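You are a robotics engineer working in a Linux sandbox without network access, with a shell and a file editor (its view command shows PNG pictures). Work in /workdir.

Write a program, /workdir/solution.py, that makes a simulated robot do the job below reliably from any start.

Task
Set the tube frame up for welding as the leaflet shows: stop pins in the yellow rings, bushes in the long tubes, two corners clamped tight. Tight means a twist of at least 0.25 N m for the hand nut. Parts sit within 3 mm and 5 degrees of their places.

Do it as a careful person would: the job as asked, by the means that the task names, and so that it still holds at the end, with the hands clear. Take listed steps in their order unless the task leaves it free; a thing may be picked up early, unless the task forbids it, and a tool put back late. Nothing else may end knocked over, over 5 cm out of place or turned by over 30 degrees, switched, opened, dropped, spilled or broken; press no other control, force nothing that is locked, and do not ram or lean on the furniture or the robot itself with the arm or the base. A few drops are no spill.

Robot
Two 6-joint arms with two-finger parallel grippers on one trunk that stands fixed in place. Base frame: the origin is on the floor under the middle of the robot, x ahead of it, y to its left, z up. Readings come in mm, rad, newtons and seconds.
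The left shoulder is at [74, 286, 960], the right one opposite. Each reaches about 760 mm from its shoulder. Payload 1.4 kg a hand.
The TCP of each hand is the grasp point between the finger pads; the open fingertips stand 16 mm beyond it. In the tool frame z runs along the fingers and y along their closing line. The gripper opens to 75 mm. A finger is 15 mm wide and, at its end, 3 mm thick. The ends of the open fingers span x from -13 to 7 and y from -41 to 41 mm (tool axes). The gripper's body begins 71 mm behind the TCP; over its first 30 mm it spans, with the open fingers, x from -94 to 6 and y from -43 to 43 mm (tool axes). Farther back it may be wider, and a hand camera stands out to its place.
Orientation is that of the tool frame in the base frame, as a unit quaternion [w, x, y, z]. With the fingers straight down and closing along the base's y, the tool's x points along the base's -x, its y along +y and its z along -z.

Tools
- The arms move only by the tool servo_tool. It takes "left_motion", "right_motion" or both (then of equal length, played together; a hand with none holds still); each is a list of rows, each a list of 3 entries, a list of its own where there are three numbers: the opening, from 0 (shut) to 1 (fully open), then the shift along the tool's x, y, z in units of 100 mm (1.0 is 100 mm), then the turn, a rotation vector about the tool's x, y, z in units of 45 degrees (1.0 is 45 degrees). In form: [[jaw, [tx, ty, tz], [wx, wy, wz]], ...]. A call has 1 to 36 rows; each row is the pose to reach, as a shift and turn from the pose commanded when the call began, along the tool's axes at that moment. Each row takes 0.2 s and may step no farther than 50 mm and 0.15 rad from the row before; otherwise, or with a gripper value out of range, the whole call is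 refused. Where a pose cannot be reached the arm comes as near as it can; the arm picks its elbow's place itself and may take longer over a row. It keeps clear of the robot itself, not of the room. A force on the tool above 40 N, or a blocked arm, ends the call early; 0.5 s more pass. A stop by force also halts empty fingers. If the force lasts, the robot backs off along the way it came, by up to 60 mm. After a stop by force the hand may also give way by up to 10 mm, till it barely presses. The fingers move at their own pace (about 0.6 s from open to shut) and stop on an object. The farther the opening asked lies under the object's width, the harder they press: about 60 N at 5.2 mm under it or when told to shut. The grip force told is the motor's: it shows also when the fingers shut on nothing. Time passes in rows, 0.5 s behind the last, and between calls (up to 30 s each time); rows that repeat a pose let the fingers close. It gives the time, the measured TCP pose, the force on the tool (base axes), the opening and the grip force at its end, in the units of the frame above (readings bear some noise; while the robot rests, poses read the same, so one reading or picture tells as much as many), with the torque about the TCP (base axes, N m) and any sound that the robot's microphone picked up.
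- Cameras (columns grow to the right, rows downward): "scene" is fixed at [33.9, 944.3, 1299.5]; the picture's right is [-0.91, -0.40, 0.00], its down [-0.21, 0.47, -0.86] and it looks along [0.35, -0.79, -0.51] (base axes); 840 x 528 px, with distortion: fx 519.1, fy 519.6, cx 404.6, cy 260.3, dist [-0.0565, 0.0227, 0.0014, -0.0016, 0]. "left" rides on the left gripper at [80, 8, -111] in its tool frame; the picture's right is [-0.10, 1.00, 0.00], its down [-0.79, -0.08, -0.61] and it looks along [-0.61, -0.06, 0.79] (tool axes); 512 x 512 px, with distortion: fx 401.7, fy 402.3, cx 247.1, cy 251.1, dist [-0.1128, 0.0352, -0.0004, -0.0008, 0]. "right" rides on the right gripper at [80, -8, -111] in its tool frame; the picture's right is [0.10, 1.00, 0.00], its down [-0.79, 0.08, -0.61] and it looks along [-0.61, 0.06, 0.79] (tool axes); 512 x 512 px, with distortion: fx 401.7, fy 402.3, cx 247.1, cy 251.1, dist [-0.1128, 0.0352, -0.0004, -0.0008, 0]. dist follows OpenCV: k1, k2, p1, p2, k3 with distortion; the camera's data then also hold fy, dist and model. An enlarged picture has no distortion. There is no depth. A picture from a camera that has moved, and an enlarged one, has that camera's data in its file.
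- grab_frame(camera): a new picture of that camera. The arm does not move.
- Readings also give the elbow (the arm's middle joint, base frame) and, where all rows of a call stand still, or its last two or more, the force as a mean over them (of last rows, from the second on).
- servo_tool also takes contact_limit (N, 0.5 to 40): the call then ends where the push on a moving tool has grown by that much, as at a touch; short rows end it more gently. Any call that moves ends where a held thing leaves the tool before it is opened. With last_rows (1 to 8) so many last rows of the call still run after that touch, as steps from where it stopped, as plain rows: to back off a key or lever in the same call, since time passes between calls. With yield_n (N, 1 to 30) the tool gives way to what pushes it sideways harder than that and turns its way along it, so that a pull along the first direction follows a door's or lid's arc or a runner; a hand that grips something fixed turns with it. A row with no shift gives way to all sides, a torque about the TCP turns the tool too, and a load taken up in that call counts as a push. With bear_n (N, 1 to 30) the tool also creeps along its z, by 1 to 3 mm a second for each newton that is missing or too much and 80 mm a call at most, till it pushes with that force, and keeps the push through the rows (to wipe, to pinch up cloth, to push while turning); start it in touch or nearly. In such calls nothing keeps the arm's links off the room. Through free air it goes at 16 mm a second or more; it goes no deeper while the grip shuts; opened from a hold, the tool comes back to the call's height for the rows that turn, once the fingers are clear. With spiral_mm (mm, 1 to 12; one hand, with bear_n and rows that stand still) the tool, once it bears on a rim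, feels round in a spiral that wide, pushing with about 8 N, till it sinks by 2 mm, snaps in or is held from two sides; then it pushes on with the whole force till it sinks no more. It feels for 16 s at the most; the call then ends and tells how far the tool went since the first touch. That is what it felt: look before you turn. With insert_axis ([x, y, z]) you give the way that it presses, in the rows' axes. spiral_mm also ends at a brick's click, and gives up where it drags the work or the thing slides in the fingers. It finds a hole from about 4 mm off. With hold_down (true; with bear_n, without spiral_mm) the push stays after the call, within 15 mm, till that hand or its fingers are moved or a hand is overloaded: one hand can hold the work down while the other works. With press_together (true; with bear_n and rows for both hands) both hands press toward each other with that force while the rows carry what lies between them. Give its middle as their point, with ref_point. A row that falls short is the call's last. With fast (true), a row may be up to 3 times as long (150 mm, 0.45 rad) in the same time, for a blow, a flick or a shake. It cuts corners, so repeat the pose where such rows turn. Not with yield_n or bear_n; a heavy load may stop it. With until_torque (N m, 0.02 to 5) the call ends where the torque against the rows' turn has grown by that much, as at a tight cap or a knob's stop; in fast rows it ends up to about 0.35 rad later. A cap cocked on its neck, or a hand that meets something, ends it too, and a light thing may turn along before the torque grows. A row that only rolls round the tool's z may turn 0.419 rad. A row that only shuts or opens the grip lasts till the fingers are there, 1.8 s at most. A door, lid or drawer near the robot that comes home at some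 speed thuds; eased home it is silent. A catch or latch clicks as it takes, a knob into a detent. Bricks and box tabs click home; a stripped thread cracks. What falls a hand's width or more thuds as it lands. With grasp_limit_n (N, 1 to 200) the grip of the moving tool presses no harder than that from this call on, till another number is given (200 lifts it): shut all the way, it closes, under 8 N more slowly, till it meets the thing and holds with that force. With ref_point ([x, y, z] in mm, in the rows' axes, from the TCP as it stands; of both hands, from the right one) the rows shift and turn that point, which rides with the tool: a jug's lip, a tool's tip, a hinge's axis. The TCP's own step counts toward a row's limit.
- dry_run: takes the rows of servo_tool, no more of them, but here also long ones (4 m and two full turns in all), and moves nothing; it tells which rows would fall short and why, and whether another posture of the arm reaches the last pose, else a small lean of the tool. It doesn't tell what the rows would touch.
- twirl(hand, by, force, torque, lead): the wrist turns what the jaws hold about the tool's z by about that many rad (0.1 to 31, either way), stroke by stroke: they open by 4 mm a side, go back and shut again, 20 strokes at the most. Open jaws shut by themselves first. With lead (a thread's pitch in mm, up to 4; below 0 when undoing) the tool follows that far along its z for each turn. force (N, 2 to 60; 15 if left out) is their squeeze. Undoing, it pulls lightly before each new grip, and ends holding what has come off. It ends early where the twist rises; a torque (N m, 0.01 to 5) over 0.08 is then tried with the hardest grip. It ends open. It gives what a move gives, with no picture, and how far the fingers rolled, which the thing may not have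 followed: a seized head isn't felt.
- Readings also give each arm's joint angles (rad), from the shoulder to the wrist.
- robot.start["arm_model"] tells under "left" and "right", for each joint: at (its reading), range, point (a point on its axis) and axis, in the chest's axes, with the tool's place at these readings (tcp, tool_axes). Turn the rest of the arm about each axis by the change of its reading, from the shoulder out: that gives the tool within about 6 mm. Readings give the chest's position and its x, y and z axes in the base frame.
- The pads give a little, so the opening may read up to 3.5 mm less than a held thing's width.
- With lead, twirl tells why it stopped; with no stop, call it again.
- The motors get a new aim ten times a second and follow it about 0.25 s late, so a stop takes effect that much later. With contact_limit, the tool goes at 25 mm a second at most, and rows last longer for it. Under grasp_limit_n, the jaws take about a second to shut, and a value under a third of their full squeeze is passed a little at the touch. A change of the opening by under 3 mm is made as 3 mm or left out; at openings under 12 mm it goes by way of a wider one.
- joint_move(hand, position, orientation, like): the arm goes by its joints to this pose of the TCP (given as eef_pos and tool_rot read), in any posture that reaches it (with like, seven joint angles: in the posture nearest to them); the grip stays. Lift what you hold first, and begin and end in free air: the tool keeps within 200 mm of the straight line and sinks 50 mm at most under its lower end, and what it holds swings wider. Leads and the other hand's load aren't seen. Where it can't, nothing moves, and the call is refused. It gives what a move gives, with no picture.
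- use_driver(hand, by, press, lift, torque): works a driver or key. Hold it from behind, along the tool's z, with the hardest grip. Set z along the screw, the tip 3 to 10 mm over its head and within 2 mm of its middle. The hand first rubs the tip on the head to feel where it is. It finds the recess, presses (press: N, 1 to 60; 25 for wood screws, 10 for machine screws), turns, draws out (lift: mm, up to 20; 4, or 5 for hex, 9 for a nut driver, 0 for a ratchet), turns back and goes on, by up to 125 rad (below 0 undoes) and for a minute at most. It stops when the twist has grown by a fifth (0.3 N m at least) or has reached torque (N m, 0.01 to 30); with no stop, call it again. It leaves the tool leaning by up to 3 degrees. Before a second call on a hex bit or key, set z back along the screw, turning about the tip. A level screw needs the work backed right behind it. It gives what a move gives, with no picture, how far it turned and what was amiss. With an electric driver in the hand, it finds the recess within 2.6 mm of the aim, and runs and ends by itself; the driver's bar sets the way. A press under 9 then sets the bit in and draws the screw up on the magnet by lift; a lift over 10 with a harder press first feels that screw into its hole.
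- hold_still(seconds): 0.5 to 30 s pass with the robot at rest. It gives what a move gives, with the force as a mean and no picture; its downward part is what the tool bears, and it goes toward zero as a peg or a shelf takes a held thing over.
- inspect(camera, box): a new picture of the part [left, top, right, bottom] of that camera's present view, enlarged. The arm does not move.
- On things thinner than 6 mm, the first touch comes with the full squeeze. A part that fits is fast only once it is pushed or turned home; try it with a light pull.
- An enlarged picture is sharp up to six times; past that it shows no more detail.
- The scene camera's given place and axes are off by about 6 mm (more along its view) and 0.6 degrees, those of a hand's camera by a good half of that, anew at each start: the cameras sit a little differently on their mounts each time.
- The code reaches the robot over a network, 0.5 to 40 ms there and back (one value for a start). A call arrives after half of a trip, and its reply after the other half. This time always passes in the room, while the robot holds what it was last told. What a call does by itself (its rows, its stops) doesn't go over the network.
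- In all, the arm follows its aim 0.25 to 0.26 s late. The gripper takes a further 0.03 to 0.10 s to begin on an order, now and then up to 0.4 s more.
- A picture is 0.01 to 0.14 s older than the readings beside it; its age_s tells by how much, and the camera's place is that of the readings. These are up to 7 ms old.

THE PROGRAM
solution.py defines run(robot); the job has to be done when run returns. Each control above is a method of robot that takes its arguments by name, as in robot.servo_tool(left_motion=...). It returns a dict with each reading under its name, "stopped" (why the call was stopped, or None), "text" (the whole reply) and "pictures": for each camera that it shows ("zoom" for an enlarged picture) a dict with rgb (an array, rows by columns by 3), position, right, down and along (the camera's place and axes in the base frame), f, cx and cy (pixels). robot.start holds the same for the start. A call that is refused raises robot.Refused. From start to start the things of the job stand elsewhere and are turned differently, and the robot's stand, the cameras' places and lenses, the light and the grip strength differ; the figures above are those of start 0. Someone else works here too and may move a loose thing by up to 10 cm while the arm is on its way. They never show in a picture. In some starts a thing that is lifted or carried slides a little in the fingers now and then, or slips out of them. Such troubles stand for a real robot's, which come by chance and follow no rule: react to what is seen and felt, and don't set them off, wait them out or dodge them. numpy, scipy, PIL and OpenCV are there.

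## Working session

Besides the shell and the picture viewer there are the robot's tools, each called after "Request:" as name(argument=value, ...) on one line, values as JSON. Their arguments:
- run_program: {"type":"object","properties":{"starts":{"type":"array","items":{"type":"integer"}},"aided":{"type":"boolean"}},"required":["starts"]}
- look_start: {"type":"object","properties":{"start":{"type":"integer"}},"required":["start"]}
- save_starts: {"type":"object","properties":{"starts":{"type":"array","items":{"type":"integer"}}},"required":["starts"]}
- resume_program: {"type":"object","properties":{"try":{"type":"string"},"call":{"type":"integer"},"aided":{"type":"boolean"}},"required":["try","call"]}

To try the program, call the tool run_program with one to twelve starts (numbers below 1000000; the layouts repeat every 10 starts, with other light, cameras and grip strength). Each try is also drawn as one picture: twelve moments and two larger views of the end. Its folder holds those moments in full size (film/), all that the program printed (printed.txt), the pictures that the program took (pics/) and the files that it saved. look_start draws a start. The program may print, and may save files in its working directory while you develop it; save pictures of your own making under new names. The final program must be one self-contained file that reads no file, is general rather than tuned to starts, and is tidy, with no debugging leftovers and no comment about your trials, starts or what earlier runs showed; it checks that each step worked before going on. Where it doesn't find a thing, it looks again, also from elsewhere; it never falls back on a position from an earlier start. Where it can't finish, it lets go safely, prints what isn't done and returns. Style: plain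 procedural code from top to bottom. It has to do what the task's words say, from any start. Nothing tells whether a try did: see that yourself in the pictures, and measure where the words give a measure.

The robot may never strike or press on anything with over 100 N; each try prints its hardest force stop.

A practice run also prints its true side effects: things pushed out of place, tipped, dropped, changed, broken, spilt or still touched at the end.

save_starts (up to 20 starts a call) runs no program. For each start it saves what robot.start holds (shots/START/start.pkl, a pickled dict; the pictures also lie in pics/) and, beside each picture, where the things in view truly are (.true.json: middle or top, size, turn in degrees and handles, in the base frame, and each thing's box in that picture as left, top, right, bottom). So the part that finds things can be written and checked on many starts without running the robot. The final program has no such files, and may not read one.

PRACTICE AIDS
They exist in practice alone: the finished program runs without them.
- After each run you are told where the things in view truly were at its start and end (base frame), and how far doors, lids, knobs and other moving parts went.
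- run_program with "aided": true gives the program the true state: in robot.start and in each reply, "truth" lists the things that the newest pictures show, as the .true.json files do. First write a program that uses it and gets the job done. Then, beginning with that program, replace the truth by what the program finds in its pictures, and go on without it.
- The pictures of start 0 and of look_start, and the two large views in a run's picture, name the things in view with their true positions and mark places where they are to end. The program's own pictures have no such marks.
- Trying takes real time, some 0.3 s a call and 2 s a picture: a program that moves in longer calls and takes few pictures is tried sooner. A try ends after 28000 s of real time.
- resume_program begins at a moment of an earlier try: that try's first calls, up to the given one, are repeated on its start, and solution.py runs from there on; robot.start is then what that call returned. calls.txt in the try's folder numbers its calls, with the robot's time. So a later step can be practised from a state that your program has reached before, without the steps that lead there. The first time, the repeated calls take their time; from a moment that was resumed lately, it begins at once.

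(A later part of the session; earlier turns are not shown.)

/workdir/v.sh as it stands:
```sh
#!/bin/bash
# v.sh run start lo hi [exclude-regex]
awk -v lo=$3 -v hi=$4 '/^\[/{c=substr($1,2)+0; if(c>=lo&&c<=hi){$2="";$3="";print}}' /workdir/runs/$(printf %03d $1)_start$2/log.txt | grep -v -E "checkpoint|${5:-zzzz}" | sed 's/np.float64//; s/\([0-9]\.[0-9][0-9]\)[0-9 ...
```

Request:
run_program(starts=[50,51,52,53,54,55,56,57,58,59])

```text
start 50: the program ran to its end; ended at 926 s after 534 calls; force stops 0; side effects: none; picture: runs/022_start50/film.png
truly, at the start (base frame, mm): stop pin middle [313.0, -107.0, 760.0], turned 51.0 degrees; stop pin middle [700.0, -170.0, 760.0], turned -135.0 degrees; stop pin middle [505.0, -374.0, 760.0], turned 91.0 degrees; stop pin middle [496.0, -248.0, 760.0], turned -127.0 degrees; stop pin middle [686.0, -276.0, 760.0], turned -146.0 degrees; stop pin middle [398.0, -315.0, 760.0], turned 119.0 degrees; stop pin middle [555.0, -397.0, 752.0], turned 180.0 degrees; stop pin middle [667.0, -241.0, 752.0], turned 90.0 degrees; long tube middle [477.0, 293.0, 752.0], turned 0.0 degrees; long tube middle [588.0, 356.0, 752.0], turned 5.0 degrees; short tube middle [378.0, 566.0, 752.0], turned -14.0 degrees; short tube middle [575.0, 445.0, 752.0], turned -11.0 degrees; bronze bush middle [624.0, -454.0, 759.0], turned 106.0 degrees; clamp bar middle [490.0, -158.0, 747.0], turned -106.0 degrees; thick washer middle [740.0, -375.0, 744.0], turned -96.0 degrees; bronze bush middle [642.0, -334.0, 751.0], turned 84.0 degrees
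truly, at the end (base frame, mm): stop pin middle [380.0, 0.0, 775.0], turned -148.0 degrees; stop pin middle [580.0, 0.0, 775.0], turned -69.0 degrees; stop pin middle [380.0, 200.0, 775.0], turned 70.0 degrees; stop pin middle [430.0, -50.0, 775.0], turned -27.0 degrees; stop pin middle [430.0, 250.0, 775.0], turned -95.0 degrees; stop pin middle [530.0, -50.0, 775.0], turned 49.0 degrees; stop pin middle [530.0, 250.0, 775.0], turned 127.0 degrees; stop pin middle [580.0, 200.0, 775.0], turned 20.0 degrees; long tube middle [477.0, 293.0, 752.0], turned 0.0 degrees; long tube middle [411.0, 96.0, 786.0], turned -90.0 degrees; short tube middle [378.0, 566.0, 752.0], turned -14.0 degrees; short tube middle [575.0, 445.0, 752.0], turned -11.0 degrees; bronze bush middle [624.0, -454.0, 759.0], turned 106.0 degrees; clamp bar middle [490.0, -158.0, 747.0], turned -106.0 degrees; thick washer middle [740.0, -375.0, 744.0], turned -96.0 degrees; bronze bush middle [642.0, -334.0, 751.0], turned 84.0 degrees
hares, options = np.linspace(0, 1, 4)[:, None, None], list(pushes(thing, maps))
                                                           ~~~~^^^^^^^^^^^^^^^^^^^^^
  File "solution.py", line 1095, in pushes
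    behind = ((middle - surface) @ way)[abs((surface - middle) @ np.cross(Z, way)) < 12].max()
    return umr_maximum(a, axis, None, out, keepdims, initial, where)
ValueError: zero-size array to reduction operation maximum which has no identity

start 51: the program ran to its end; ended at 1667 s after 934 calls; force stops 0; side effects: none; picture: runs/022_start51/film.png
truly, at the start (base frame, mm): stop pin middle [541.0, -132.0, 760.0], turned -175.0 degrees; stop pin middle [216.0, -325.0, 760.0], turned -23.0 degrees; stop pin middle [246.0, -605.0, 760.0], turned -60.0 degrees; stop pin middle [360.0, -517.0, 760.0], turned 117.0 degrees; stop pin middle [393.0, -661.0, 760.0], turned -72.0 degrees; stop pin middle [545.0, -694.0, 760.0], turned -104.0 degrees; stop pin middle [310.0, -542.0, 760.0], turned -137.0 degrees; stop pin middle [396.0, -530.0, 752.0], turned 111.0 degrees; long tube middle [414.0, 91.0, 752.0], turned 180.0 degrees; long tube middle [380.0, 19.0, 752.0], turned -5.0 degrees; short tube middle [440.0, 312.0, 752.0], turned -137.0 degrees; short tube middle [500.0, 167.0, 752.0], turned -21.0 degrees; bronze bush middle [597.0, -565.0, 759.0], turned -21.0 degrees; clamp bar middle [434.0, -753.0, 747.0], turned -110.0 degrees; thick washer middle [337.0, -719.0, 744.0], turned -161.0 degrees; bronze bush middle [301.0, -398.0, 759.0], turned -28.0 degrees
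truly, at the end (base frame, mm): stop pin middle [480.0, -100.0, 775.0], turned 5.0 degrees; stop pin middle [280.0, -100.0, 775.0], turned -53.0 degrees; stop pin middle [280.0, -300.0, 775.0], turned 79.0 degrees; stop pin middle [330.0, -350.0, 775.0], turned 119.0 degrees; stop pin middle [480.0, -300.0, 775.0], turned -82.0 degrees; stop pin middle [430.0, -50.0, 775.0], turned -64.0 degrees; stop pin middle [430.0, -350.0, 775.0], turned 11.0 degrees; stop pin middle [330.0, -50.0, 775.0], turned -72.0 degrees; long tube middle [456.0, -200.0, 786.0], turned 90.0 degrees; long tube middle [304.0, -200.0, 786.0], turned -90.0 degrees; short tube middle [380.0, -75.0, 786.0], turned -180.0 degrees; short tube middle [381.0, -326.0, 786.0], turned 0.0 degrees; bronze bush middle [456.0, -200.0, 794.0], turned 18.0 degrees; clamp bar middle [330.0, -100.0, 806.0], turned -135.0 degrees; thick washer middle [330.0, -100.0, 817.0], turned -66.0 degrees; bronze bush middle [304.0, -200.0, 794.0], turned 52.0 degrees

start 52: the program ran to its end; ended at 2243 s after 1139 calls; force stops 0; side effects: ff long0 is still touched; picture: runs/022_start52/film.png
truly, at the start (base frame, mm): stop pin middle [509.0, -140.0, 760.0], turned 172.0 degrees; stop pin middle [340.0, -217.0, 760.0], turned 169.0 degrees; stop pin middle [490.0, -321.0, 760.0], turned -172.0 degrees; stop pin middle [441.0, -304.0, 760.0], turned 7.0 degrees; stop pin middle [481.0, -388.0, 760.0], turned 37.0 degrees; stop pin middle [700.0, -324.0, 760.0], turned 19.0 degrees; stop pin middle [782.0, -404.0, 752.0], turned -12.0 degrees; stop pin middle [464.0, -218.0, 760.0], turned 141.0 degrees; long tube middle [589.0, 330.0, 752.0], turned 179.0 degrees; long tube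 middle [506.0, 276.0, 752.0], turned -5.0 degrees; short tube middle [658.0, 474.0, 752.0], turned -177.0 degrees; short tube middle [431.0, 433.0, 752.0], turned 34.0 degrees; bronze bush middle [537.0, -367.0, 759.0], turned 8.0 degrees; clamp bar middle [571.0, -502.0, 747.0], turned -80.0 degrees; thick washer middle [473.0, -447.0, 744.0], turned 20.0 degrees; bronze bush middle [520.0, -275.0, 759.0], turned -34.0 degrees
truly, at the end (base frame, mm): stop pin middle [630.0, 150.0, 775.0], turned 100.0 degrees; stop pin middle [430.0, -50.0, 775.0], turned -111.0 degrees; stop pin middle [580.0, -100.0, 775.0], turned 118.0 degrees; stop pin middle [430.0, 150.0, 775.0], turned -41.0 degrees; stop pin middle [630.0, -50.0, 775.0], turned 136.0 degrees; stop pin middle [480.0, 200.0, 775.0], turned 58.0 degrees; stop pin middle [580.0, 200.0, 775.0], turned 101.0 degrees; long tube middle [237.0, 541.0, 946.0], turned -124.0 degrees; long tube middle [454.0, 51.0, 786.0], turned -90.0 degrees; short tube middle [658.0, 474.0, 752.0], turned -177.0 degrees; short tube middle [431.0, 432.0, 752.0], turned 33.0 degrees; bronze bush middle [540.0, -422.0, 759.0], turned 7.0 degrees; clamp bar middle [571.0, -502.0, 747.0], turned -80.0 degrees; thick washer middle [473.0, -447.0, 744.0], turned 20.0 degrees; bronze bush middle [520.0, -275.0, 759.0], turned -34.0 degrees; clamp bar middle [373.0, -367.0, 747.0], turned -16.0 degrees
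Not done: 1 of 2 of the kind long tube are not set.
Not done: 2 of 2 of the kind short tube are not set.
Not done: 2 of 2 of the kind bush are not set.
Not done: 2 of 2 of the kind bar are not set.
Not done: 2 of 2 of the kind washer are not set.
Not done: 2 of 2 of the kind nut are not set.

start 53: the program ran to its end; ended at 957 s after 505 calls; force stops 0; side effects: none; picture: runs/022_start53/film.png
truly, at the start (base frame, mm): stop pin middle [448.0, -357.0, 760.0], turned -162.0 degrees; stop pin middle [510.0, -303.0, 760.0], turned -128.0 degrees; stop pin middle [674.0, 5.0, 752.0], turned -41.0 degrees; stop pin middle [652.0, -94.0, 760.0], turned -24.0 degrees; stop pin middle [311.0, -222.0, 760.0], turned 37.0 degrees; stop pin middle [534.0, -395.0, 752.0], turned 87.0 degrees; stop pin middle [697.0, -362.0, 760.0], turned 70.0 degrees; stop pin middle [359.0, -209.0, 760.0], turned 72.0 degrees; long tube middle [459.0, 391.0, 752.0], turned -179.0 degrees; long tube middle [526.0, 315.0, 752.0], turned 2.0 degrees; short tube middle [551.0, 597.0, 752.0], turned -61.0 degrees; short tube middle [367.0, 445.0, 752.0], turned 0.0 degrees; bronze bush middle [754.0, -277.0, 759.0], turned 136.0 degrees; clamp bar middle [714.0, -190.0, 747.0], turned -99.0 degrees; thick washer middle [642.0, -39.0, 744.0], turned 34.0 degrees; bronze bush middle [697.0, -414.0, 759.0], turned 98.0 degrees
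truly, at the end (base frame, mm): stop pin middle [380.0, 200.0, 775.0], turned -142.0 degrees; stop pin middle [530.0, -50.0, 775.0], turned -128.0 degrees; stop pin middle [694.0, 216.0, 752.0], turned 162.0 degrees; stop pin middle [580.0, 0.0, 775.0], turned -39.0 degrees; stop pin middle [380.0, 0.0, 775.0], turned 12.0 degrees; stop pin middle [530.0, 250.0, 775.0], turned -64.0 degrees; stop pin middle [430.0, 250.0, 775.0], turned 126.0 degrees; stop pin middle [430.0, -50.0, 775.0], turned 92.0 degrees; long tube middle [459.0, 391.0, 752.0], turned -179.0 degrees; long tube middle [526.0, 315.0, 752.0], turned 2.0 degrees; short tube middle [551.0, 597.0, 752.0], turned -61.0 degrees; short tube middle [367.0, 445.0, 752.0], turned 0.0 degrees; bronze bush middle [754.0, -277.0, 759.0], turned 136.0 degrees; clamp bar middle [714.0, -190.0, 747.0], turned -99.0 degrees; thick washer middle [642.0, -39.0, 744.0], turned 34.0 degrees; bronze bush middle [697.0, -414.0, 759.0], turned 98.0 degrees
Not done: 1 of 8 of the kind pin are not set.
Not done: 2 of 2 of the kind long tube are not set.
Not done: 2 of 2 of the kind short tube are not set.
Not done: 2 of 2 of the kind bush are not set.
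Not done: 2 of 2 of the kind bar are not set.
Not done: 2 of 2 of the kind washer are not set.
Not done: 2 of 2 of the kind nut are not set.

start 54: the program ran to its end; ended at 1830 s after 1069 calls; force stops 0; side effects: none; picture: runs/022_start54/film.png
truly, at the start (base frame, mm): stop pin middle [331.0, -110.0, 760.0], turned 149.0 degrees; stop pin middle [457.0, -152.0, 760.0], turned -166.0 degrees; stop pin middle [731.0, -215.0, 760.0], turned 78.0 degrees; stop pin middle [502.0, -226.0, 760.0], turned 99.0 degrees; stop pin middle [381.0, -185.0, 760.0], turned 133.0 degrees; stop pin middle [392.0, -317.0, 760.0], turned 66.0 degrees; stop pin middle [725.0, -298.0, 760.0], turned 126.0 degrees; stop pin middle [741.0, -395.0, 760.0], turned -59.0 degrees; long tube middle [522.0, 345.0, 752.0], turned -178.0 degrees; long tube middle [492.0, 292.0, 752.0], turned -3.0 degrees; short tube middle [617.0, 530.0, 752.0], turned 142.0 degrees; short tube middle [569.0, 428.0, 752.0], turned 177.0 degrees; bronze bush middle [501.0, -319.0, 759.0], turned -170.0 degrees; clamp bar middle [593.0, -466.0, 747.0], turned 178.0 degrees; thick washer middle [357.0, -303.0, 744.0], turned -52.0 degrees; bronze bush middle [475.0, -391.0, 759.0], turned 107.0 degrees
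truly, at the end (base frame, mm): stop pin middle [430.0, -49.0, 775.0], turned 58.0 degrees; stop pin middle [480.0, -100.0, 775.0], turned 103.0 degrees; stop pin middle [580.0, 201.0, 775.0], turned 88.0 degrees; stop pin middle [430.0, 150.0, 775.0], turned -167.0 degrees; stop pin middle [630.0, -50.0, 775.0], turned 145.0 degrees; stop pin middle [480.0, 200.0, 775.0], turned 146.0 degrees; stop pin middle [630.0, 151.0, 775.0], turned -99.0 degrees; long tube middle [605.0, 50.0, 786.0], turned 90.0 degrees; long tube middle [454.0, 50.0, 786.0], turned -90.0 degrees; short tube middle [531.0, -75.0, 786.0], turned 0.0 degrees; short tube middle [529.0, 176.0, 786.0], turned -180.0 degrees; bronze bush middle [454.0, 50.0, 794.0], turned -111.0 degrees; clamp bar middle [480.0, 150.0, 806.0], turned -135.0 degrees; thick washer middle [481.0, 150.0, 817.0], turned -89.0 degrees; bronze bush middle [605.0, 50.0, 794.0], turned -123.0 degrees; clamp bar middle [580.0, -50.0, 806.0], turned -135.0 degrees

start 55: the program ran to its end; ended at 1667 s after 928 calls; force stops 0; side effects: none; picture: runs/022_start55/film.png
truly, at the start (base frame, mm): stop pin middle [449.0, -218.0, 760.0], turned -72.0 degrees; stop pin middle [333.0, -377.0, 760.0], turned -75.0 degrees; stop pin middle [345.0, -235.0, 760.0], turned -64.0 degrees; stop pin middle [633.0, -187.0, 760.0], turned 34.0 degrees; stop pin middle [499.0, -239.0, 771.0], turned -79.0 degrees; stop pin middle [493.0, -440.0, 760.0], turned 39.0 degrees; stop pin middle [446.0, -139.0, 760.0], turned 104.0 degrees; stop pin middle [281.0, -167.0, 760.0], turned 87.0 degrees; long tube middle [406.0, 398.0, 752.0], turned -178.0 degrees; long tube middle [405.0, 298.0, 752.0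], turned -1.0 degrees; short tube middle [360.0, 624.0, 752.0], turned 68.0 degrees; short tube middle [325.0, 488.0, 752.0], turned 14.0 degrees; bronze bush middle [295.0, -293.0, 759.0], turned -103.0 degrees; clamp bar middle [270.0, -43.0, 747.0], turned 114.0 degrees; thick washer middle [408.0, -298.0, 744.0], turned -156.0 degrees; bronze bush middle [492.0, -101.0, 751.0], turned 151.0 degrees
truly, at the end (base frame, mm): stop pin middle [480.0, -50.0, 775.0], turned -82.0 degrees; stop pin middle [380.0, 251.0, 775.0], turned 103.0 degrees; stop pin middle [330.0, 200.0, 775.0], turned 46.0 degrees; stop pin middle [530.0, 200.0, 775.0], turned 64.0 degrees; stop pin middle [530.0, 0.0, 775.0], turned 1.0 degrees; stop pin middle [480.0, 251.0, 775.0], turned -50.0 degrees; stop pin middle [380.0, -50.0, 775.0], turned 173.0 degrees; stop pin middle [330.0, 0.0, 775.0], turned 119.0 degrees; long tube middle [505.0, 101.0, 786.0], turned 90.0 degrees; long tube middle [354.0, 100.0, 786.0], turned -90.0 degrees; short tube middle [430.0, 226.0, 786.0], turned 180.0 degrees; short tube middle [429.0, -25.0, 786.0], turned 0.0 degrees; bronze bush middle [355.0, 100.0, 794.0], turned 57.0 degrees; clamp bar middle [380.0, 200.0, 806.0], turned -134.0 degrees; thick washer middle [380.0, 200.0, 817.0], turned -82.0 degrees; bronze bush middle [505.0, 102.0, 794.0], turned 53.0 degrees

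start 56: the program ran to its end; ended at 1778 s after 1006 calls; force stops 0; side effects: none; picture: runs/022_start56/film.png
truly, at the start (base frame, mm): stop pin middle [638.0, 63.0, 760.0], turned -24.0 degrees; stop pin middle [554.0, -98.0, 760.0], turned 65.0 degrees; stop pin middle [392.0, -213.0, 760.0], turned -82.0 degrees; stop pin middle [385.0, -296.0, 760.0], turned 139.0 degrees; stop pin middle [415.0, -132.0, 760.0], turned 97.0 degrees; stop pin middle [451.0, -288.0, 760.0], turned 95.0 degrees; stop pin middle [650.0, -195.0, 760.0], turned 143.0 degrees; stop pin middle [658.0, -419.0, 760.0], turned -109.0 degrees; long tube middle [519.0, 406.0, 752.0], turned 175.0 degrees; long tube middle [524.0, 317.0, 752.0], turned 2.0 degrees; short tube middle [524.0, 623.0, 752.0], turned 81.0 degrees; short tube middle [455.0, 478.0, 752.0], turned -5.0 degrees; bronze bush middle [540.0, -435.0, 759.0], turned 66.0 degrees; clamp bar middle [322.0, -9.0, 747.0], turned -88.0 degrees; thick washer middle [420.0, -375.0, 744.0], turned 135.0 degrees; bronze bush middle [296.0, -100.0, 759.0], turned -104.0 degrees
truly, at the end (base frame, mm): stop pin middle [580.0, 0.0, 775.0], turned -4.0 degrees; stop pin middle [379.0, 200.0, 775.0], turned 34.0 degrees; stop pin middle [380.0, 0.0, 775.0], turned -163.0 degrees; stop pin middle [580.0, 200.0, 775.0], turned -121.0 degrees; stop pin middle [430.0, -50.0, 775.0], turned 177.0 degrees; stop pin middle [430.0, 250.0, 775.0], turned 173.0 degrees; stop pin middle [530.0, 251.0, 775.0], turned 51.0 degrees; long tube middle [556.0, 99.0, 786.0], turned 90.0 degrees; long tube middle [404.0, 99.0, 786.0], turned -90.0 degrees; short tube middle [480.0, 226.0, 786.0], turned -180.0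 degrees; short tube middle [479.0, -25.0, 786.0], turned 0.0 degrees; bronze bush middle [556.0, 99.0, 794.0], turned 47.0 degrees; clamp bar middle [429.0, 200.0, 806.0], turned 45.0 degrees; thick washer middle [430.0, 201.0, 817.0], turned -90.0 degrees; bronze bush middle [405.0, 99.0, 794.0], turned 6.0 degrees; clamp bar middle [531.0, 0.0, 806.0], turned 45.0 degrees

start 57: the program ran to its end; ended at 1699 s after 959 calls; force stops 0; side effects: none; picture: runs/022_start57/film.png
truly, at the start (base frame, mm): stop pin middle [247.0, -394.0, 760.0], turned -19.0 degrees; stop pin middle [356.0, -661.0, 760.0], turned -71.0 degrees; stop pin middle [534.0, -337.0, 760.0], turned 28.0 degrees; stop pin middle [514.0, -714.0, 760.0], turned -91.0 degrees; stop pin middle [562.0, -536.0, 760.0], turned 0.0 degrees; stop pin middle [292.0, -533.0, 760.0], turned 142.0 degrees; stop pin middle [459.0, -719.0, 760.0], turned -111.0 degrees; stop pin middle [291.0, -603.0, 760.0], turned 104.0 degrees; long tube middle [404.0, 310.0, 752.0], turned 176.0 degrees; long tube middle [401.0, 30.0, 752.0], turned 8.0 degrees; short tube middle [394.0, 229.0, 752.0], turned -172.0 degrees; short tube middle [522.0, 139.0, 752.0], turned -156.0 degrees; bronze bush middle [586.0, -475.0, 759.0], turned -78.0 degrees; clamp bar middle [397.0, -446.0, 747.0], turned 79.0 degrees; thick washer middle [651.0, -578.0, 744.0], turned -103.0 degrees; bronze bush middle [256.0, -474.0, 759.0], turned -100.0 degrees
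truly, at the end (base frame, mm): stop pin middle [330.0, -350.0, 775.0], turned -88.0 degrees; stop pin middle [280.0, -300.0, 775.0], turned 110.0 degrees; stop pin middle [480.0, -300.0, 775.0], turned 59.0 degrees; stop pin middle [430.0, -50.0, 775.0], turned -40.0 degrees; stop pin middle [480.0, -100.0, 775.0], turned 31.0 degrees; stop pin middle [330.0, -50.0, 775.0], turned -69.0 degrees; stop pin middle [280.0, -100.0, 775.0], turned -1.0 degrees; stop pin middle [430.0, -350.0, 775.0], turned 164.0 degrees; long tube middle [305.0, -201.0, 786.0], turned -90.0 degrees; long tube middle [456.0, -200.0, 786.0], turned 90.0 degrees; short tube middle [381.0, -325.0, 786.0], turned 0.0 degrees; short tube middle [381.0, -74.0, 786.0], turned -180.0 degrees; bronze bush middle [455.0, -200.0, 794.0], turned -58.0 degrees; clamp bar middle [430.0, -300.0, 806.0], turned -135.0 degrees; thick washer middle [330.0, -100.0, 817.0], turned -29.0 degrees; bronze bush middle [304.0, -200.0, 794.0], turned -141.0 degrees

start 58: the program ran to its end; ended at 1907 s after 1060 calls; force stops 0; side effects: none; picture: runs/022_start58/film.png
truly, at the start (base frame, mm): stop pin middle [372.0, -256.0, 760.0], turned -11.0 degrees; stop pin middle [425.0, -102.0, 760.0], turned -160.0 degrees; stop pin middle [314.0, -175.0, 760.0], turned -16.0 degrees; stop pin middle [447.0, -381.0, 760.0], turned -17.0 degrees; stop pin middle [403.0, -302.0, 760.0], turned -80.0 degrees; stop pin middle [301.0, -341.0, 760.0], turned -153.0 degrees; stop pin middle [514.0, -281.0, 760.0], turned -29.0 degrees; stop pin middle [697.0, -244.0, 760.0], turned -164.0 degrees; long tube middle [599.0, 395.0, 752.0], turned -179.0 degrees; long tube middle [400.0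, 322.0, 752.0], turned 172.0 degrees; short tube middle [547.0, 581.0, 752.0], turned -53.0 degrees; short tube middle [374.0, 471.0, 752.0], turned 0.0 degrees; bronze bush middle [753.0, -398.0, 759.0], turned -97.0 degrees; clamp bar middle [473.0, -197.0, 747.0], turned -87.0 degrees; thick washer middle [318.0, -386.0, 744.0], turned 25.0 degrees; bronze bush middle [428.0, -217.0, 759.0], turned 9.0 degrees
truly, at the end (base frame, mm): stop pin middle [380.0, 200.0, 775.0], turned 10.0 degrees; stop pin middle [380.0, 0.0, 775.0], turned -146.0 degrees; stop pin middle [430.0, 250.0, 775.0], turned -77.0 degrees; stop pin middle [580.0, 0.0, 775.0], turned -169.0 degrees; stop pin middle [580.0, 200.0, 775.0], turned -53.0 degrees; stop pin middle [530.0, 250.0, 775.0], turned -174.0 degrees; long tube middle [404.0, 101.0, 786.0], turned -90.0 degrees; long tube middle [555.0, 99.0, 786.0], turned 90.0 degrees; short tube middle [481.0, 226.0, 786.0], turned -180.0 degrees; short tube middle [479.0, -25.0, 786.0], turned 0.0 degrees; bronze bush middle [555.0, 99.0, 794.0], turned -17.0 degrees; clamp bar middle [530.0, 0.0, 806.0], turned -135.0 degrees; thick washer middle [530.0, 0.0, 817.0], turned 100.0 degrees; bronze bush middle [404.0, 101.0, 794.0], turned 79.0 degrees; clamp bar middle [430.0, 200.0, 806.0], turned -135.0 degrees; thick washer middle [430.0, 200.0, 817.0], turned 66.0 degrees

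start 59: the program ran to its end; ended at 1393 s after 806 calls; force stops 0; side effects: none; picture: runs/022_start59/film.png
truly, at the start (base frame, mm): stop pin middle [520.0, -458.0, 760.0], turned 2.0 degrees; stop pin middle [496.0, -189.0, 760.0], turned 128.0 degrees; stop pin middle [489.0, -412.0, 760.0], turned 50.0 degrees; stop pin middle [472.0, -352.0, 760.0], turned 117.0 degrees; stop pin middle [342.0, -142.0, 760.0], turned -132.0 degrees; stop pin middle [595.0, -461.0, 760.0], turned -125.0 degrees; stop pin middle [615.0, -142.0, 760.0], turned 91.0 degrees; stop pin middle [536.0, -375.0, 752.0], turned 90.0 degrees; long tube middle [532.0, 359.0, 752.0], turned -5.0 degrees; long tube middle [544.0, 271.0, 752.0], turned -7.0 degrees; short tube middle [571.0, 510.0, 752.0], turned -76.0 degrees; short tube middle [398.0, 521.0, 752.0], turned 90.0 degrees; bronze bush middle [680.0, -78.0, 759.0], turned 126.0 degrees; clamp bar middle [756.0, -348.0, 747.0], turned 6.0 degrees; thick washer middle [371.0, -277.0, 744.0], turned -162.0 degrees; bronze bush middle [612.0, -511.0, 759.0], turned -166.0 degrees
truly, at the end (base frame, mm): stop pin middle [480.0, 201.0, 775.0], turned -39.0 degrees; stop pin middle [430.0, 150.0, 775.0], turned -150.0 degrees; stop pin middle [580.0, -100.0, 775.0], turned 85.0 degrees; stop pin middle [430.0, -49.0, 775.0], turned -61.0 degrees; stop pin middle [630.0, -50.0, 775.0], turned -168.0 degrees; stop pin middle [580.0, 201.0, 775.0], turned -145.0 degrees; long tube middle [605.0, 50.0, 786.0], turned 90.0 degrees; long tube middle [455.0, 49.0, 786.0], turned -90.0 degrees; short tube middle [529.0, 176.0, 786.0], turned -180.0 degrees; short tube middle [530.0, -76.0, 786.0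], turned 0.0 degrees; bronze bush middle [672.0, -115.0, 751.0], turned -153.0 degrees; clamp bar middle [756.0, -348.0, 747.0], turned 6.0 degrees; thick washer middle [371.0, -277.0, 744.0], turned -162.0 degrees; bronze bush middle [455.0, 49.0, 794.0], turned -137.0 degrees; clamp bar middle [362.0, 26.0, 747.0], turned 76.0 degrees; thick washer middle [419.0, -389.0, 744.0], turned 138.0 degrees
Not done: 1 of 2 of the kind bush are not set.
Not done: 2 of 2 of the kind bar are not set.
Not done: 2 of 2 of the kind washer are not set.
Not done: 2 of 2 of the kind nut are not set.
```

```bash
cd /workdir; for s in 50 51 52 53 54 55 56 57 58 59; do echo == $s; grep -E "MISHAP|DRAG|SEARCH|GONE" runs/022_start$s/log.txt | sed 's/np.float64//g; s/\] [0-9]*s [0-9:]*\]//' | awk '{$2="";$3="";print}' | tr -s ' ' | cut -c1-150 | head -30; grep INSPECT runs/022_start$s/log.txt | tail -6 | awk '{printf "%s %s/%s; ", $5,$(NF-1),$NF}'; echo; done
```

```text
== 50
[211 MISHAP the right arm stopped: stopped in row 7 (right hand): the held thing left the tool; the commanded pose is now the measured one
[229 MISHAP the right arm stopped: stopped in row 8 (right hand): the held thing left the tool; the commanded pose is now the measured one
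[315 MISHAP the right arm stopped: stopped in row 10 (right hand): the held thing left the tool; the commanded pose is now the measured one
[470 SEARCH long tube [array([ -3.34, 193.11, -21.5 ])]
[503 SEARCH long tube [array([ -3.14, 193.02, -21.5 ])]

== 51
[302 DRAG pin [ 16.69 -330.42 -22. ] [-0.93 -0.37 -0. ] right 2.78 0.71 8 [-8.55 23.49 0. ] [290. 0. -90.]
[318 DRAGGED [ 5.91 -304.64 -22. -71.43 -0.95 -0.32 0. ] [ 8.14 -306.93 -22. -68.48 -0.93 -0.37 -0. ]
[654 MISHAP the fingers did not close on a washer
long 0.36/0.11; long 0.71/0.14; short 1.38/0.22; short 0.24/0.23; bar 0.57/0.45; bar 0.18/0.16; 
== 52
[277 DRAG pin [ 250.95 -452.5 -22. ] [-0.18 -0.98 0. ] right 24.19 18.93 8 [-112.76 -41.04 0. ] [330. 65. 75.]
[294 GONE bush [ 7.94 -416.55 -15. ]
[294 DRAGGED [ -1.17 -474.15 24.5 0. 0. 0. 1. ] [ 138.19 -493.55 -22. -10.65 -0.18 -0.98 0. ]
[296 MISHAP a pin is not where it should be
[315 DRAG pin [ 153.63 -490.48 -22. ] [-0.18 -0.98 -0. ] right 6.17 4.9 24 [-64.01 -11.29 0. ] [340. 40. 75.]
[348 DRAGGED [ 103.67 -501.04 -22. -12.25 -0.21 -0.98 -0. ] [ 89.62 -501.77 -22. -10.09 -0.18 -0.98 -0. ]
[348 DRAG pin [ 103.67 -501.04 -22. ] [-0.21 -0.98 -0. ] right 3.36 2.17 24 [-24.62 4.34 0. ] [350. 25. -90.]
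[376 DRAGGED [ 87.67 -498.41 -22. -10.02 -0.17 -0.98 -0. ] [ 79.04 -496.7 -22. -12.25 -0.21 -0.98 -0. ]
[422 SEARCH pin []
[452 MISHAP a pin is not where it should be
[497 MISHAP a pin is not where it should be
[510 MISHAP a pin is not where it should be
[551 SEARCH pin []
[882 GONE long tube [75.3 0. 12.5]
[899 SEARCH long tube []
[982 SEARCH long tube []
[1060 SEARCH long tube []
long 2.55/0.39; long 1.22/0.04; long 2.29/0.1; long 1.37/0.02; long 0.0/0.0; long 1.15/0.01; 
== 53
[295 DRAG pin [194.84 -95.22 -22. ] [ 0.67 0.75 -0. ] left 23.85 21.75 24 [ 4.34 -24.62 0. ] [300. 50. 45.]
[313 DRAGGED [ 202.02 -120.48 -22. 124.2 0.83 0.56 0. ] [ 199.18 -119.84 -22. 138.21 0.67 0.75 -0. ]
[313 DRAG pin [ 202.02 -120.48 -22. ] [0.83 0.56 0. ] right 20.16 17.27 8 [-8.55 23.49 0. ] [10. 45. 75.]
[357 DRAGGED [194.76 -94.51 -22. 117.09 0.89 0.46 -0. ] [193.47 -96.99 -22. 124.2 0.83 0.56 0. ]
[357 DRAG pin [194.76 -94.51 -22. ] [ 0.89 0.46 -0. ] left 18.26 16.51 24 [ -0. -25. 0.] [310. 50. 45.]
[375 DRAGGED [ 191.24 -108.6 -22. 104.36 0.97 0.25 0. ] [ 194.76 -119.51 -22. 117.09 0.89 0.46 -0. ]
[375 DRAG pin [ 191.24 -108.6 -22. ] [0.97 0.25 0. ] left 9.14 4.06 8 [-20.84 118.18 0. ] [320. 50. 60.]
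[416 DRAGGED [195.49 -28.64 -22. 24.74 0.42 -0.91 -0. ] [170.4 9.57 -22. 104.36 0.97 0.25 0. ]
[416 DRAG pin [195.49 -28.64 -22. ] [ 0.42 -0.91 -0. ] left 44.76 41.41 8 [-20.84 118.18 0. ] [340. 50. 60.]
[431 DRAGGED [205.3 8.88 -22. -4.46 -0.08 -1. 0. ] [174.65 89.54 -22. 24.74 0.42 -0.91 -0. ]
[431 DRAG pin [205.3 8.88 -22. ] [-0.08 -1. 0. ] left 27.51 24.47 24 [ 0. 120. 0.] [ 0. 40. -60.]
[446 DRAGGED [214.51 115.65 -22. -16.79 -0.29 -0.96 -0. ] [205.3 128.88 -22. -4.46 -0.08 -1. 0. ]
[446 SEARCH pin [array([214.51, 115.65, -22. ])]
[471 SEARCH pin [array([213.58, 116.03, -22. ])]

== 54
long 0.69/0.09; long 0.76/0.4; short 0.68/0.04; short 0.5/0.21; bar 0.3/0.07; bar 0.27/0.65; 
== 55
[172 MISHAP a pin is not where it was left
[508 DRAG bush [ 61.6 -200.96 -23. ] [0.19 0.96 0.19] right 10.96 10.72 24 [-45. 0. 0.] [ 0. 15. 0.]
[525 DRAGGED [ 32.02 -205.51 -23. -166.89 -0.22 0.96 0.19] [ 16.6 -200.96 -23. 168.83 0.19 0.96 0.19]
long 0.87/0.03; long 0.81/0.07; short 0.58/0.1; short 1.6/0.17; bar 0.5/1.06; bar 0.45/0.07; 
== 56
[219 MISHAP the fingers did not get down beside a pin
[593 DRAG bar [ 182.52 -180.63 -27. ] [-0. 0. 1.] right 6.12 5.12 14 [-45. 0. 0.] [ 0. 40. 90.]
[613 DRAGGED [ 161.2 -177.77 -27. 59.31 -0. -0. 1. ] [ 162.51 -177.78 -27. 62.63 0. 0. 1. ]
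long 0.79/0.09; long 0.8/0.13; short 1.16/0.43; short 0.27/0.08; bar 0.58/0.28; bar 0.62/0.26; 
== 57
[130 MISHAP a pin is not where it should be
[581 DRAG bar [ 334.37 -338.8 -27. ] [-0. 0. 1.] right 10.47 8.7 8 [-61.08 22.23 0. ] [340. 55. -90.]
[601 DRAGGED [ 298.4 -322.14 -27. 41.81 0. 0. 1. ] [ 306.77 -328.22 -27. 29.6 0. 0. 1. ]
[601 DRAG bar [ 298.4 -322.14 -27. ] [0. 0. 1.] right 5.75 4.17 14 [ 28.93 -34.47 0. ] [ 0. 55. 60.]
[618 DRAGGED [ 310.7 -332.63 -27. 6.71 0. 0. 1. ] [ 311.11 -337.25 -27. 6.04 0. 0. 1. ]
long 0.42/0.15; long 0.54/0.05; short 0.7/0.26; short 0.84/0.1; bar 0.45/0.36; bar 0.8/0.02; 
== 58
[670 DRAG washer [ 302.11 -295.53 -29.5 ] [-0. -0. 1.] right 5.45 1.96 2.5 [-88.63 -15.63 0. ] [ 20. 60. -90.]
[687 DRAGGED [ 301.62 -294.11 -29.5 -0. -0. 0. 1. ] [ 213.48 -311.16 -29.5 -0. -0. -0. 1. ]
[687 DRAG washer [ 301.62 -294.11 -29.5 ] [-0. 0. 1.] right 5.57 2.01 2.5 [-84.57 -30.78 0. ] [ 30. 55. -90.]
[704 DRAGGED [ 299.28 -296.77 -29.5 -0. -0. -0. 1. ] [ 217.05 -324.89 -29.5 -0. -0. 0. 1. ]
[704 DRAG washer [ 299.28 -296.77 -29.5 ] [-0. -0. 1.] right 5.61 1.95 2.5 [-84.57 -30.78 0. ] [ 20. 60. -90.]
[722 DRAGGED [ 296.67 -296.01 -29.5 0. -0. -0. 1. ] [ 214.71 -327.56 -29.5 -0. -0. -0. 1. ]
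[722 DRAG washer [ 296.67 -296.01 -29.5 ] [-0. -0. 1.] right 5.6 1.9 2.5 [-88.63 -15.63 0. ] [ 30. 55. -90.]
[742 DRAGGED [ 294.6 -297.84 -29.5 -0. 0. -0. 1. ] [ 208.04 -311.64 -29.5 0. -0. -0. 1. ]
[742 DRAG washer [ 294.6 -297.84 -29.5 ] [ 0. -0. 1.] right 5.17 1.96 8 [-77.94 -45. 0. ] [ 30. 60. -90.]
[765 DRAGGED [ 228.76 -334.81 -29.5 0. 0. 0. 1. ] [ 216.65 -342.84 -29.5 -0. 0. -0. 1. ]
long 1.21/0.01; long 0.56/0.17; short 0.49/0.21; short 0.91/0.2; bar 0.57/0.42; bar 0.18/0.06; 
== 59
[509 MISHAP a bush is not where it should be
[519 DRAG bush [ 202.57 -202.93 -23. ] [ 0.55 -0.81 0.19] right 20.88 17.59 8 [-38.97 -22.5 0. ] [ 30. 50. -90.]
[536 DRAGGED [ 174.6 -210.63 -23. 29.66 0.49 -0.85 0.19] [ 163.59 -225.43 -23. 34.16 0.55 -0.81 0.19]
[536 DRAG bush [ 174.6 -210.63 -23. ] [ 0.49 -0.85 0.19] right 18.18 17.03 24 [-22.5 38.97 0. ] [ 0. 45. -60.]
[558 DRAGGED [ 155.89 -178.24 -23. 30.37 0.5 -0.85 0.19] [ 152.1 -171.65 -23. 29.66 0.49 -0.85 0.19]
[558 DRAG bush [ 155.89 -178.24 -23. ] [ 0.5 -0.85 0.19] right 20.3 19.33 24 [ 8.55 -23.49 0. ] [ 50. 40. -45.]
[577 DRAGGED [ 152.85 -192.59 -23. 27.59 0.45 -0.87 0.19] [ 164.44 -201.74 -23. 30.37 0.5 -0.85 0.19]
[577 DRAG bush [ 152.85 -192.59 -23. ] [ 0.45 -0.87 0.19] right 18.67 17.11 24 [-23.49 -8.55 0. ] [350. 40. 75.]
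[594 DRAGGED [ 139.73 -194.94 -23. 4.97 0.09 -0.98 0.19] [ 129.36 -201.14 -23. 27.59 0.45 -0.87 0.19]
[594 DRAG bush [ 139.73 -194.94 -23. ] [ 0.09 -0.98 0.19] right 19.58 18.6 24 [24.62 4.34 0. ] [ 20. 30. -75.]
[608 DRAGGED [ 154.7 -187.65 -23. 27.12 0.45 -0.87 0.19] [ 164.35 -190.6 -23. 4.97 0.09 -0.98 0.19]
[608 DRAG bush [ 154.7 -187.65 -23. ] [ 0.45 -0.87 0.19] right 19.83 16.72 8 [-21.65 -12.5 0. ] [ 50. 40. -75.]
[627 DRAGGED [ 134.93 -191.52 -23. -5.28 -0.09 -0.98 0.19] [ 133.05 -200.15 -23. 27.12 0.45 -0.87 0.19]
[627 DRAG bush [ 134.93 -191.52 -23. ] [-0.09 -0.98 0.19] right 19.18 18.46 24 [23.49 -8.55 0. ] [ 40. 35. -15.]
[646 DRAGGED [ 151.39 -193.83 -23. 8.59 0.15 -0.97 0.19] [ 158.42 -200.07 -23. -5.28 -0.09 -0.98 0.19]
[646 DRAG bush [ 151.39 -193.83 -23. ] [ 0.15 -0.97 0.19] right 19.07 17.41 24 [-23.49 -8.55 0. ] [20. 40. 90.]
[666 DRAGGED [ 141.9 -195.59 -23. 4.19 0.07 -0.98 0.19] [ 127.89 -202.38 -23. 8.59 0.15 -0.97 0.19]
[666 DRAG bush [ 141.9 -195.59 -23. ] [ 0.07 -0.98 0.19] right 19.84 19.14 24 [24.62 4.34 0. ] [ 20. 30. -75.]
[688 DRAGGED [ 155.13 -194.74 -23. 11.48 0.2 -0.96 0.19] [ 166.52 -191.25 -23. 4.19 0.07 -0.98 0.19]
[688 DRAG bush [ 155.13 -194.74 -23. ] [ 0.2 -0.96 0.19] right 17.91 16.6 24 [-24.62 -4.34 0. ] [ 40. 40. -75.]
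[708 DRAGGED [ 140.88 -191.33 -23. -1.23 -0.02 -0.98 0.19] [ 130.51 -199.08 -23. 11.48 0.2 -0.96 0.19]
[708 DRAG bush [ 140.88 -191.33 -23. ] [-0.02 -0.98 0.19] right 20.95 19.81 24 [ 21.65 -12.5 0. ] [ 20. 40. -15.]
[725 DRAGGED [ 159.49 -195.78 -23. 22.5 0.38 -0.91 0.19] [ 162.53 -203.83 -23. -1.23 -0.02 -0.98 0.19]
[725 DRAG bush [ 159.49 -195.78 -23. ] [ 0.38 -0.91 0.19] right 19.41 18.69 24 [-8.55 23.49 0. ] [10. 35. 90.]
[745 DRAGGED [ 157.83 -184.67 -23. 18.8 0.32 -0.93 0.19] [ 150.94 -172.28 -23. 22.5 0.38 -0.91 0.19]
[745 DRAG bush [ 157.83 -184.67 -23. ] [ 0.32 -0.93 0.19] right 21.0 17.0 24 [-21.65 -12.5 0. ] [ 0. 40. 75.]
[764 DRAGGED [ 146.21 -188.84 -23. 13.76 0.23 -0.95 0.19] [ 136.18 -197.17 -23. 18.8 0.32 -0.93 0.19]
[764 DRAG bush [ 146.21 -188.84 -23. ] [ 0.23 -0.95 0.19] right 20.14 19.59 24 [-4.34 24.62 0. ] [ 40. 35. -75.]
[784 DRAGGED [ 142.3 -168.79 -23. 10.51 0.18 -0.97 0.19] [ 141.86 -164.22 -23. 13.76 0.23 -0.95 0.19]
[784 DRAG bush [ 142.3 -168.79 -23. ] [ 0.18 -0.97 0.19] right 20.85 20.17 24 [ 0. 25. 0.] [ 40. 30. -75.]
long 0.98/0.26; long 6.21/0.03; long 0.74/0.36; long 0.96/0.4; 
```

```bash
cd /workdir && ./v.sh 22 50 195 600 'sight|trim|settled|shove' 150 | head -90
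```

```text
[195 dip [ 1.51 -0.47 6.93] [ 0.32 0.05 -2.78 -0.22 -0.44 0.25] [ 0.15 0.4 -0.43 -0.16 0.29 0.15]
[196 pushed [ 0.81 -0.39 10.59 -0.18 -0.61 0.25] [ 0.17 0.37 0.3 -0.91 0.27 0.16]
[197 pushed [ 0.78 0.05 0.19 -0.28 -0.51 0.25] [ 0.14 0.1 0.59 -1.2 0.34 0.15]
[201 PUT pin 0.96 [ 0. -0. -0.] [ 0.45 1.3 -0.81]
[201 MOVE pin [ 207.55 -376.22 -13.5 ] [ 100. -100.] right 3.3 [47/0>47/0 gaps [8, 8]]
[204 seen pin 0.98 [ 0. -0. -0.] [ 0.81 -0.73 -0.69]
[210 closed 22.8 [ 0.31 -0.28 1.09 0.47 -0.07 -0. ]
[211 REPLY | stopped in row 7 (right hand): the held thing left the tool; the commanded pose is now the measured one
[211 MISHAP the right arm stopped: stopped in row 7 (right hand): the held thing left the tool; the commanded pose is now the measured one
[221 REVIEWED 3 {'pin': 0} [('pin', (0.91), array([ 205., -375., -14.]), array([-0., -0., 1.]))]
[221 MOVE pin [ 220.71 -271.11 -13.5 ] [ 100. -100.] right 3.3 [47/0>47/0 gaps [8, 8]]
[225 seen pin 0.98 [ 0. -0. 0.] [ 2.46 2.09 -1.14]
[228 closed 22.8 [-0.72 0.13 0.68 -0.16 -0.02 0.15]
[229 REPLY | stopped in row 8 (right hand): the held thing left the tool; the commanded pose is now the measured one
[229 MISHAP the right arm stopped: stopped in row 8 (right hand): the held thing left the tool; the commanded pose is now the measured one
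[239 REVIEWED 3 {'pin': 0} [('pin', (0.92), array([ 220., -273., -14.]), array([-0., -0., 1.]))]
[239 MOVE pin [ 220.03 -273.02 -13.5 ] [ 100. -100.] right 3.5 [47/0>47/0 gaps [8, 8]]
[242 seen pin 1.01 [ 0. -0. 0.] [ 2.56 0.48 -0.98]
[246 closed 22.8 [ 0.34 0.03 0.25 0.33 -0.4 -0.13]
[251 grip 1.02 1.06 [ 0.01 0.13 -0.57 -0.13]
[255 dip [ 1.85 -2. 7.55] [ 0.77 1.24 -3.38 -0.15 0.02 0.39] [ 0.04 0.63 -0.6 -0.05 -0.37 -0.09]
[256 pushed [ 1.78 0.61 8.24 -0.09 -0.23 0.29] [ 0.03 0.6 -1.08 -0.66 -0.28 -0.15]
[257 pushed [ 1.63 -0.38 3.69 -0.04 -0.26 0.33] [ 0.08 0.85 -1.06 -1.69 -0.26 -0.14]
[258 pushed [ 2.32 0.57 -0.18 -0.42 0.19 0.59] [ 0.01 -0.17 0.42 -1.38 -0.28 -0.14]
[262 PUT pin 1.02 [ 0. -0. -0.] [-0.06 2.98 -0.4 ]
[262 MOVE pin [ 205.12 -374.84 -13.5 ] [ -50. -100.] right 5.9 [44/0>44/0 gaps [5, 8]]
[265 seen pin 0.96 [ 0. -0. 0.] [ 1.86 -1.15 -0.42]
[269 closed 22.8 [-1.09 -0.27 -2.68 0.53 -0.26 0.11]
[272 grip 0.82 0.84 [ 0.43 -0.07 -0.26 -0.19]
[277 dip [1.14 1.13 7.44] [ 0.4 0.28 -3.95 0.67 -0.68 0.22] [-0.01 0.59 -0.07 0.12 0.39 -0.14]
[278 pushed [ 0.12 0.56 7.65 0.75 -0.5 0.06] [-0.04 0.65 -0.07 -0.89 0.42 -0.14]
[279 pushed [ 0.33 0.37 -0.1 0.82 -0.45 0.02] [-0.03 0.67 -0.22 -0.63 0.39 -0.14]
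[282 PUT pin 1.02 [ 0. -0. -0.] [-0.23 0.58 -0.57]
[282 MOVE pin [ -50. -100. 1.5] [-50. 150.] left 0.2 [9/0>9/0 gaps [8, 8]]
[287 seen pin 0.91 [0. 0. 0.] [-0. -0.09 -0.32]
[291 closed 22.8 [-0.14 -0.61 -1.81 0.11 -0.45 0.03]
[295 grip 0.9 0.96 [-0.29 0.26 0.26 -0.2 ]
[302 dip [ 2.11 -2.1 5.84] [ 0.17 -0.35 -6.4 -0.38 0.95 -0.16] [ 0. -0.34 0.09 0.94 0.3 -0.29]
[303 pushed [ 0.46 -0.83 -0.91 -0.46 1.06 -0.14] [ 0.01 -0.28 0.37 -0.16 0.28 -0.28]
[306 PUT pin 0.86 [-0. -0. -0.] [ 0.62 -0.05 -0.42]
[306 MOVE pin [ 76.93 -498.05 -22. ] [-125. -325.] right 6.0 [-9/9>0/0 gaps [8, 8]]
[310 seen pin 0.55 [-0. -0.21 0. ] [-0.84 4.43 -0.24]
[313 closed 22.8 [ 0.52 -0.61 -2.2 0.14 0.7 0.1 ]
[315 REPLY | stopped in row 10 (right hand): the held thing left the tool; the commanded pose is now the measured one
[315 MISHAP the right arm stopped: stopped in row 10 (right hand): the held thing left the tool; the commanded pose is now the measured one
[334 REVIEWED 7 {'pin': 0} [('pin', (0.86), array([-122., -468., -22.]), array([ 0., -1., -0.]))]
[334 MOVE pin [-122.38 -467.89 -22. ] [-100. -150.] right 5.4 [-37/0>53/0 gaps [8, 8]]
[338 seen pin 0.98 [ 0. -0.27 -0. ] [-0.5 0.26 -1.74]
[341 closed 22.8 [ 0.98 -0.18 -1.19 0.15 -0.41 -0.19]
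[346 grip 0.95 1.01 [-0.39 0.05 0.18 0.04]
[356 dip [0.16 1.34 6.88] [-0.57 0.22 -1.14 0.14 0.5 0.31] [ 0.08 0.71 -0.27 -0.71 0.27 0.07]
[357 pushed [ 0.66 0.81 10.57 0.28 0.46 0.23] [-0.04 0.56 -0.17 -1.14 -0.01 0.04]
[358 pushed [ 0.85 -0.19 -0.61 0.39 0.73 0.22] [ 0.03 0.62 -0.1 -1.47 0. 0.07]
[363 PUT pin 1.0 [ 0. -0. 0.] [-0.67 0.89 -0.53]
[363 MOVE pin [-100. -150. 1.5] [ 50. 150.] left 0.3 [9/0>9/0 gaps [8, 8]]
[367 seen pin 1.0 [0. 0. 0.] [-0.28 -0.41 -0.49]
[372 closed 22.6 [ 0.39 -0.53 -2.12 0.45 -0.49 -0.03]
[378 grip 0.84 0.89 [0.27 0.25 0.62 0.04]
[385 dip [ 1.35 -0.19 4.73] [-0.1 -0.6 -8.02 -0.12 0.08 -0.38] [ 0.22 -0.8 -0.22 0.93 0.11 0.06]
[386 pushed [ 0.45 -0.24 -1.02 -0.14 0.08 -0.41] [ 0.18 -0.69 0.47 -0.18 0.12 0.05]
[390 PUT pin 0.91 [-0. -0. -0.] [ 0.46 -0.09 -0.61]
[390 MOVE pin [ 188.64 -341.62 -22. ] [-25. -75.] right 7.5 [40/0>40/0 gaps [8, 8]]
[395 seen pin 0.8 [-0. -0.53 0. ] [ 1.1 -0.12 -1.32]
[400 closed 22.8 [-0.25 -0.71 -2.06 0.16 -0.74 0.36]
[405 grip 0.9 0.87 [ 0.19 -0.16 -0.8 -0.38]
[412 dip [ 1.55 -0.36 5.82] [-0.14 -0.68 -1.39 0.78 -0.37 0.12] [-0.01 0.98 -0.09 -0.72 0.2 -0.03]
[416 PUT pin 0.68 [-0. 2.38 -0. ] [-0.46 -4.82 1.31]
[416 MOVE pin [-25.46 -79.82 12. ] [100. 100.] left 2.7 [-36/0>53/0 gaps [8, 8]]
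[420 seen pin 0.99 [ 0. -2.7 -0. ] [ 1.15 3.63 -1.53]
[425 closed 22.6 [-0.02 -0.61 0.14 -0.46 -0.55 0.49]
[430 grip 0.4 0.99 [ 1.13 0.18 1.28 -0.06]
[436 dip [0.55 1.68 5.96] [ 1.07 0.61 -3.02 -0. -0.75 0.11] [ 0.19 -0.38 -0.9 1.06 0.75 0.34]
[437 pushed [ 1.48 0.09 12.06 0.14 -0.91 -0.2 ] [ 0.18 -0.05 -0.85 -0.29 0.55 0.49]
[438 pushed [ 1.77 -0. -0.45 -0.06 -1.04 0.1 ] [ 0.18 -0.11 -1.22 0.95 0.47 0.5 ]
[442 PUT pin 0.93 [-0. 0. -0.] [ 0.29 -2.68 -0.24]
[442 MOVE long tube [107.34 256.32 -21.5 ] [-75.3 0. ] left 0.7 [20/0>20/0 gaps [8, 8]]
[446 seen long tube 1.09 [-0. -0. 0.02] [-0.23 -0.01 -0.23]
[449 closed 24.8 [-0.39 -0.15 -0.99 0.17 -0.11 0.21]
[454 grip 0.96 1.08 [0.06 0.18 1.08 0.17]
[465 dip [ 2.12 4.74 10.78] [ 3.1 2.43 -1.42 0.1 0.27 0.04] [-0.06 -0.88 -0.72 0.69 -0.78 -0.05]
[470 PUT long tube 1.09 [-0. 0. -0.18] [ 6.43 -3.21 0.24]
[470 SEARCH long tube [array([ -3.34, 193.11, -21.5 ])]
[503 SEARCH long tube [array([ -3.14, 193.02, -21.5 ])]
[534 Traceback (most recent call last):
[534 memory 329 cpu 127.65 real 1262.92
```

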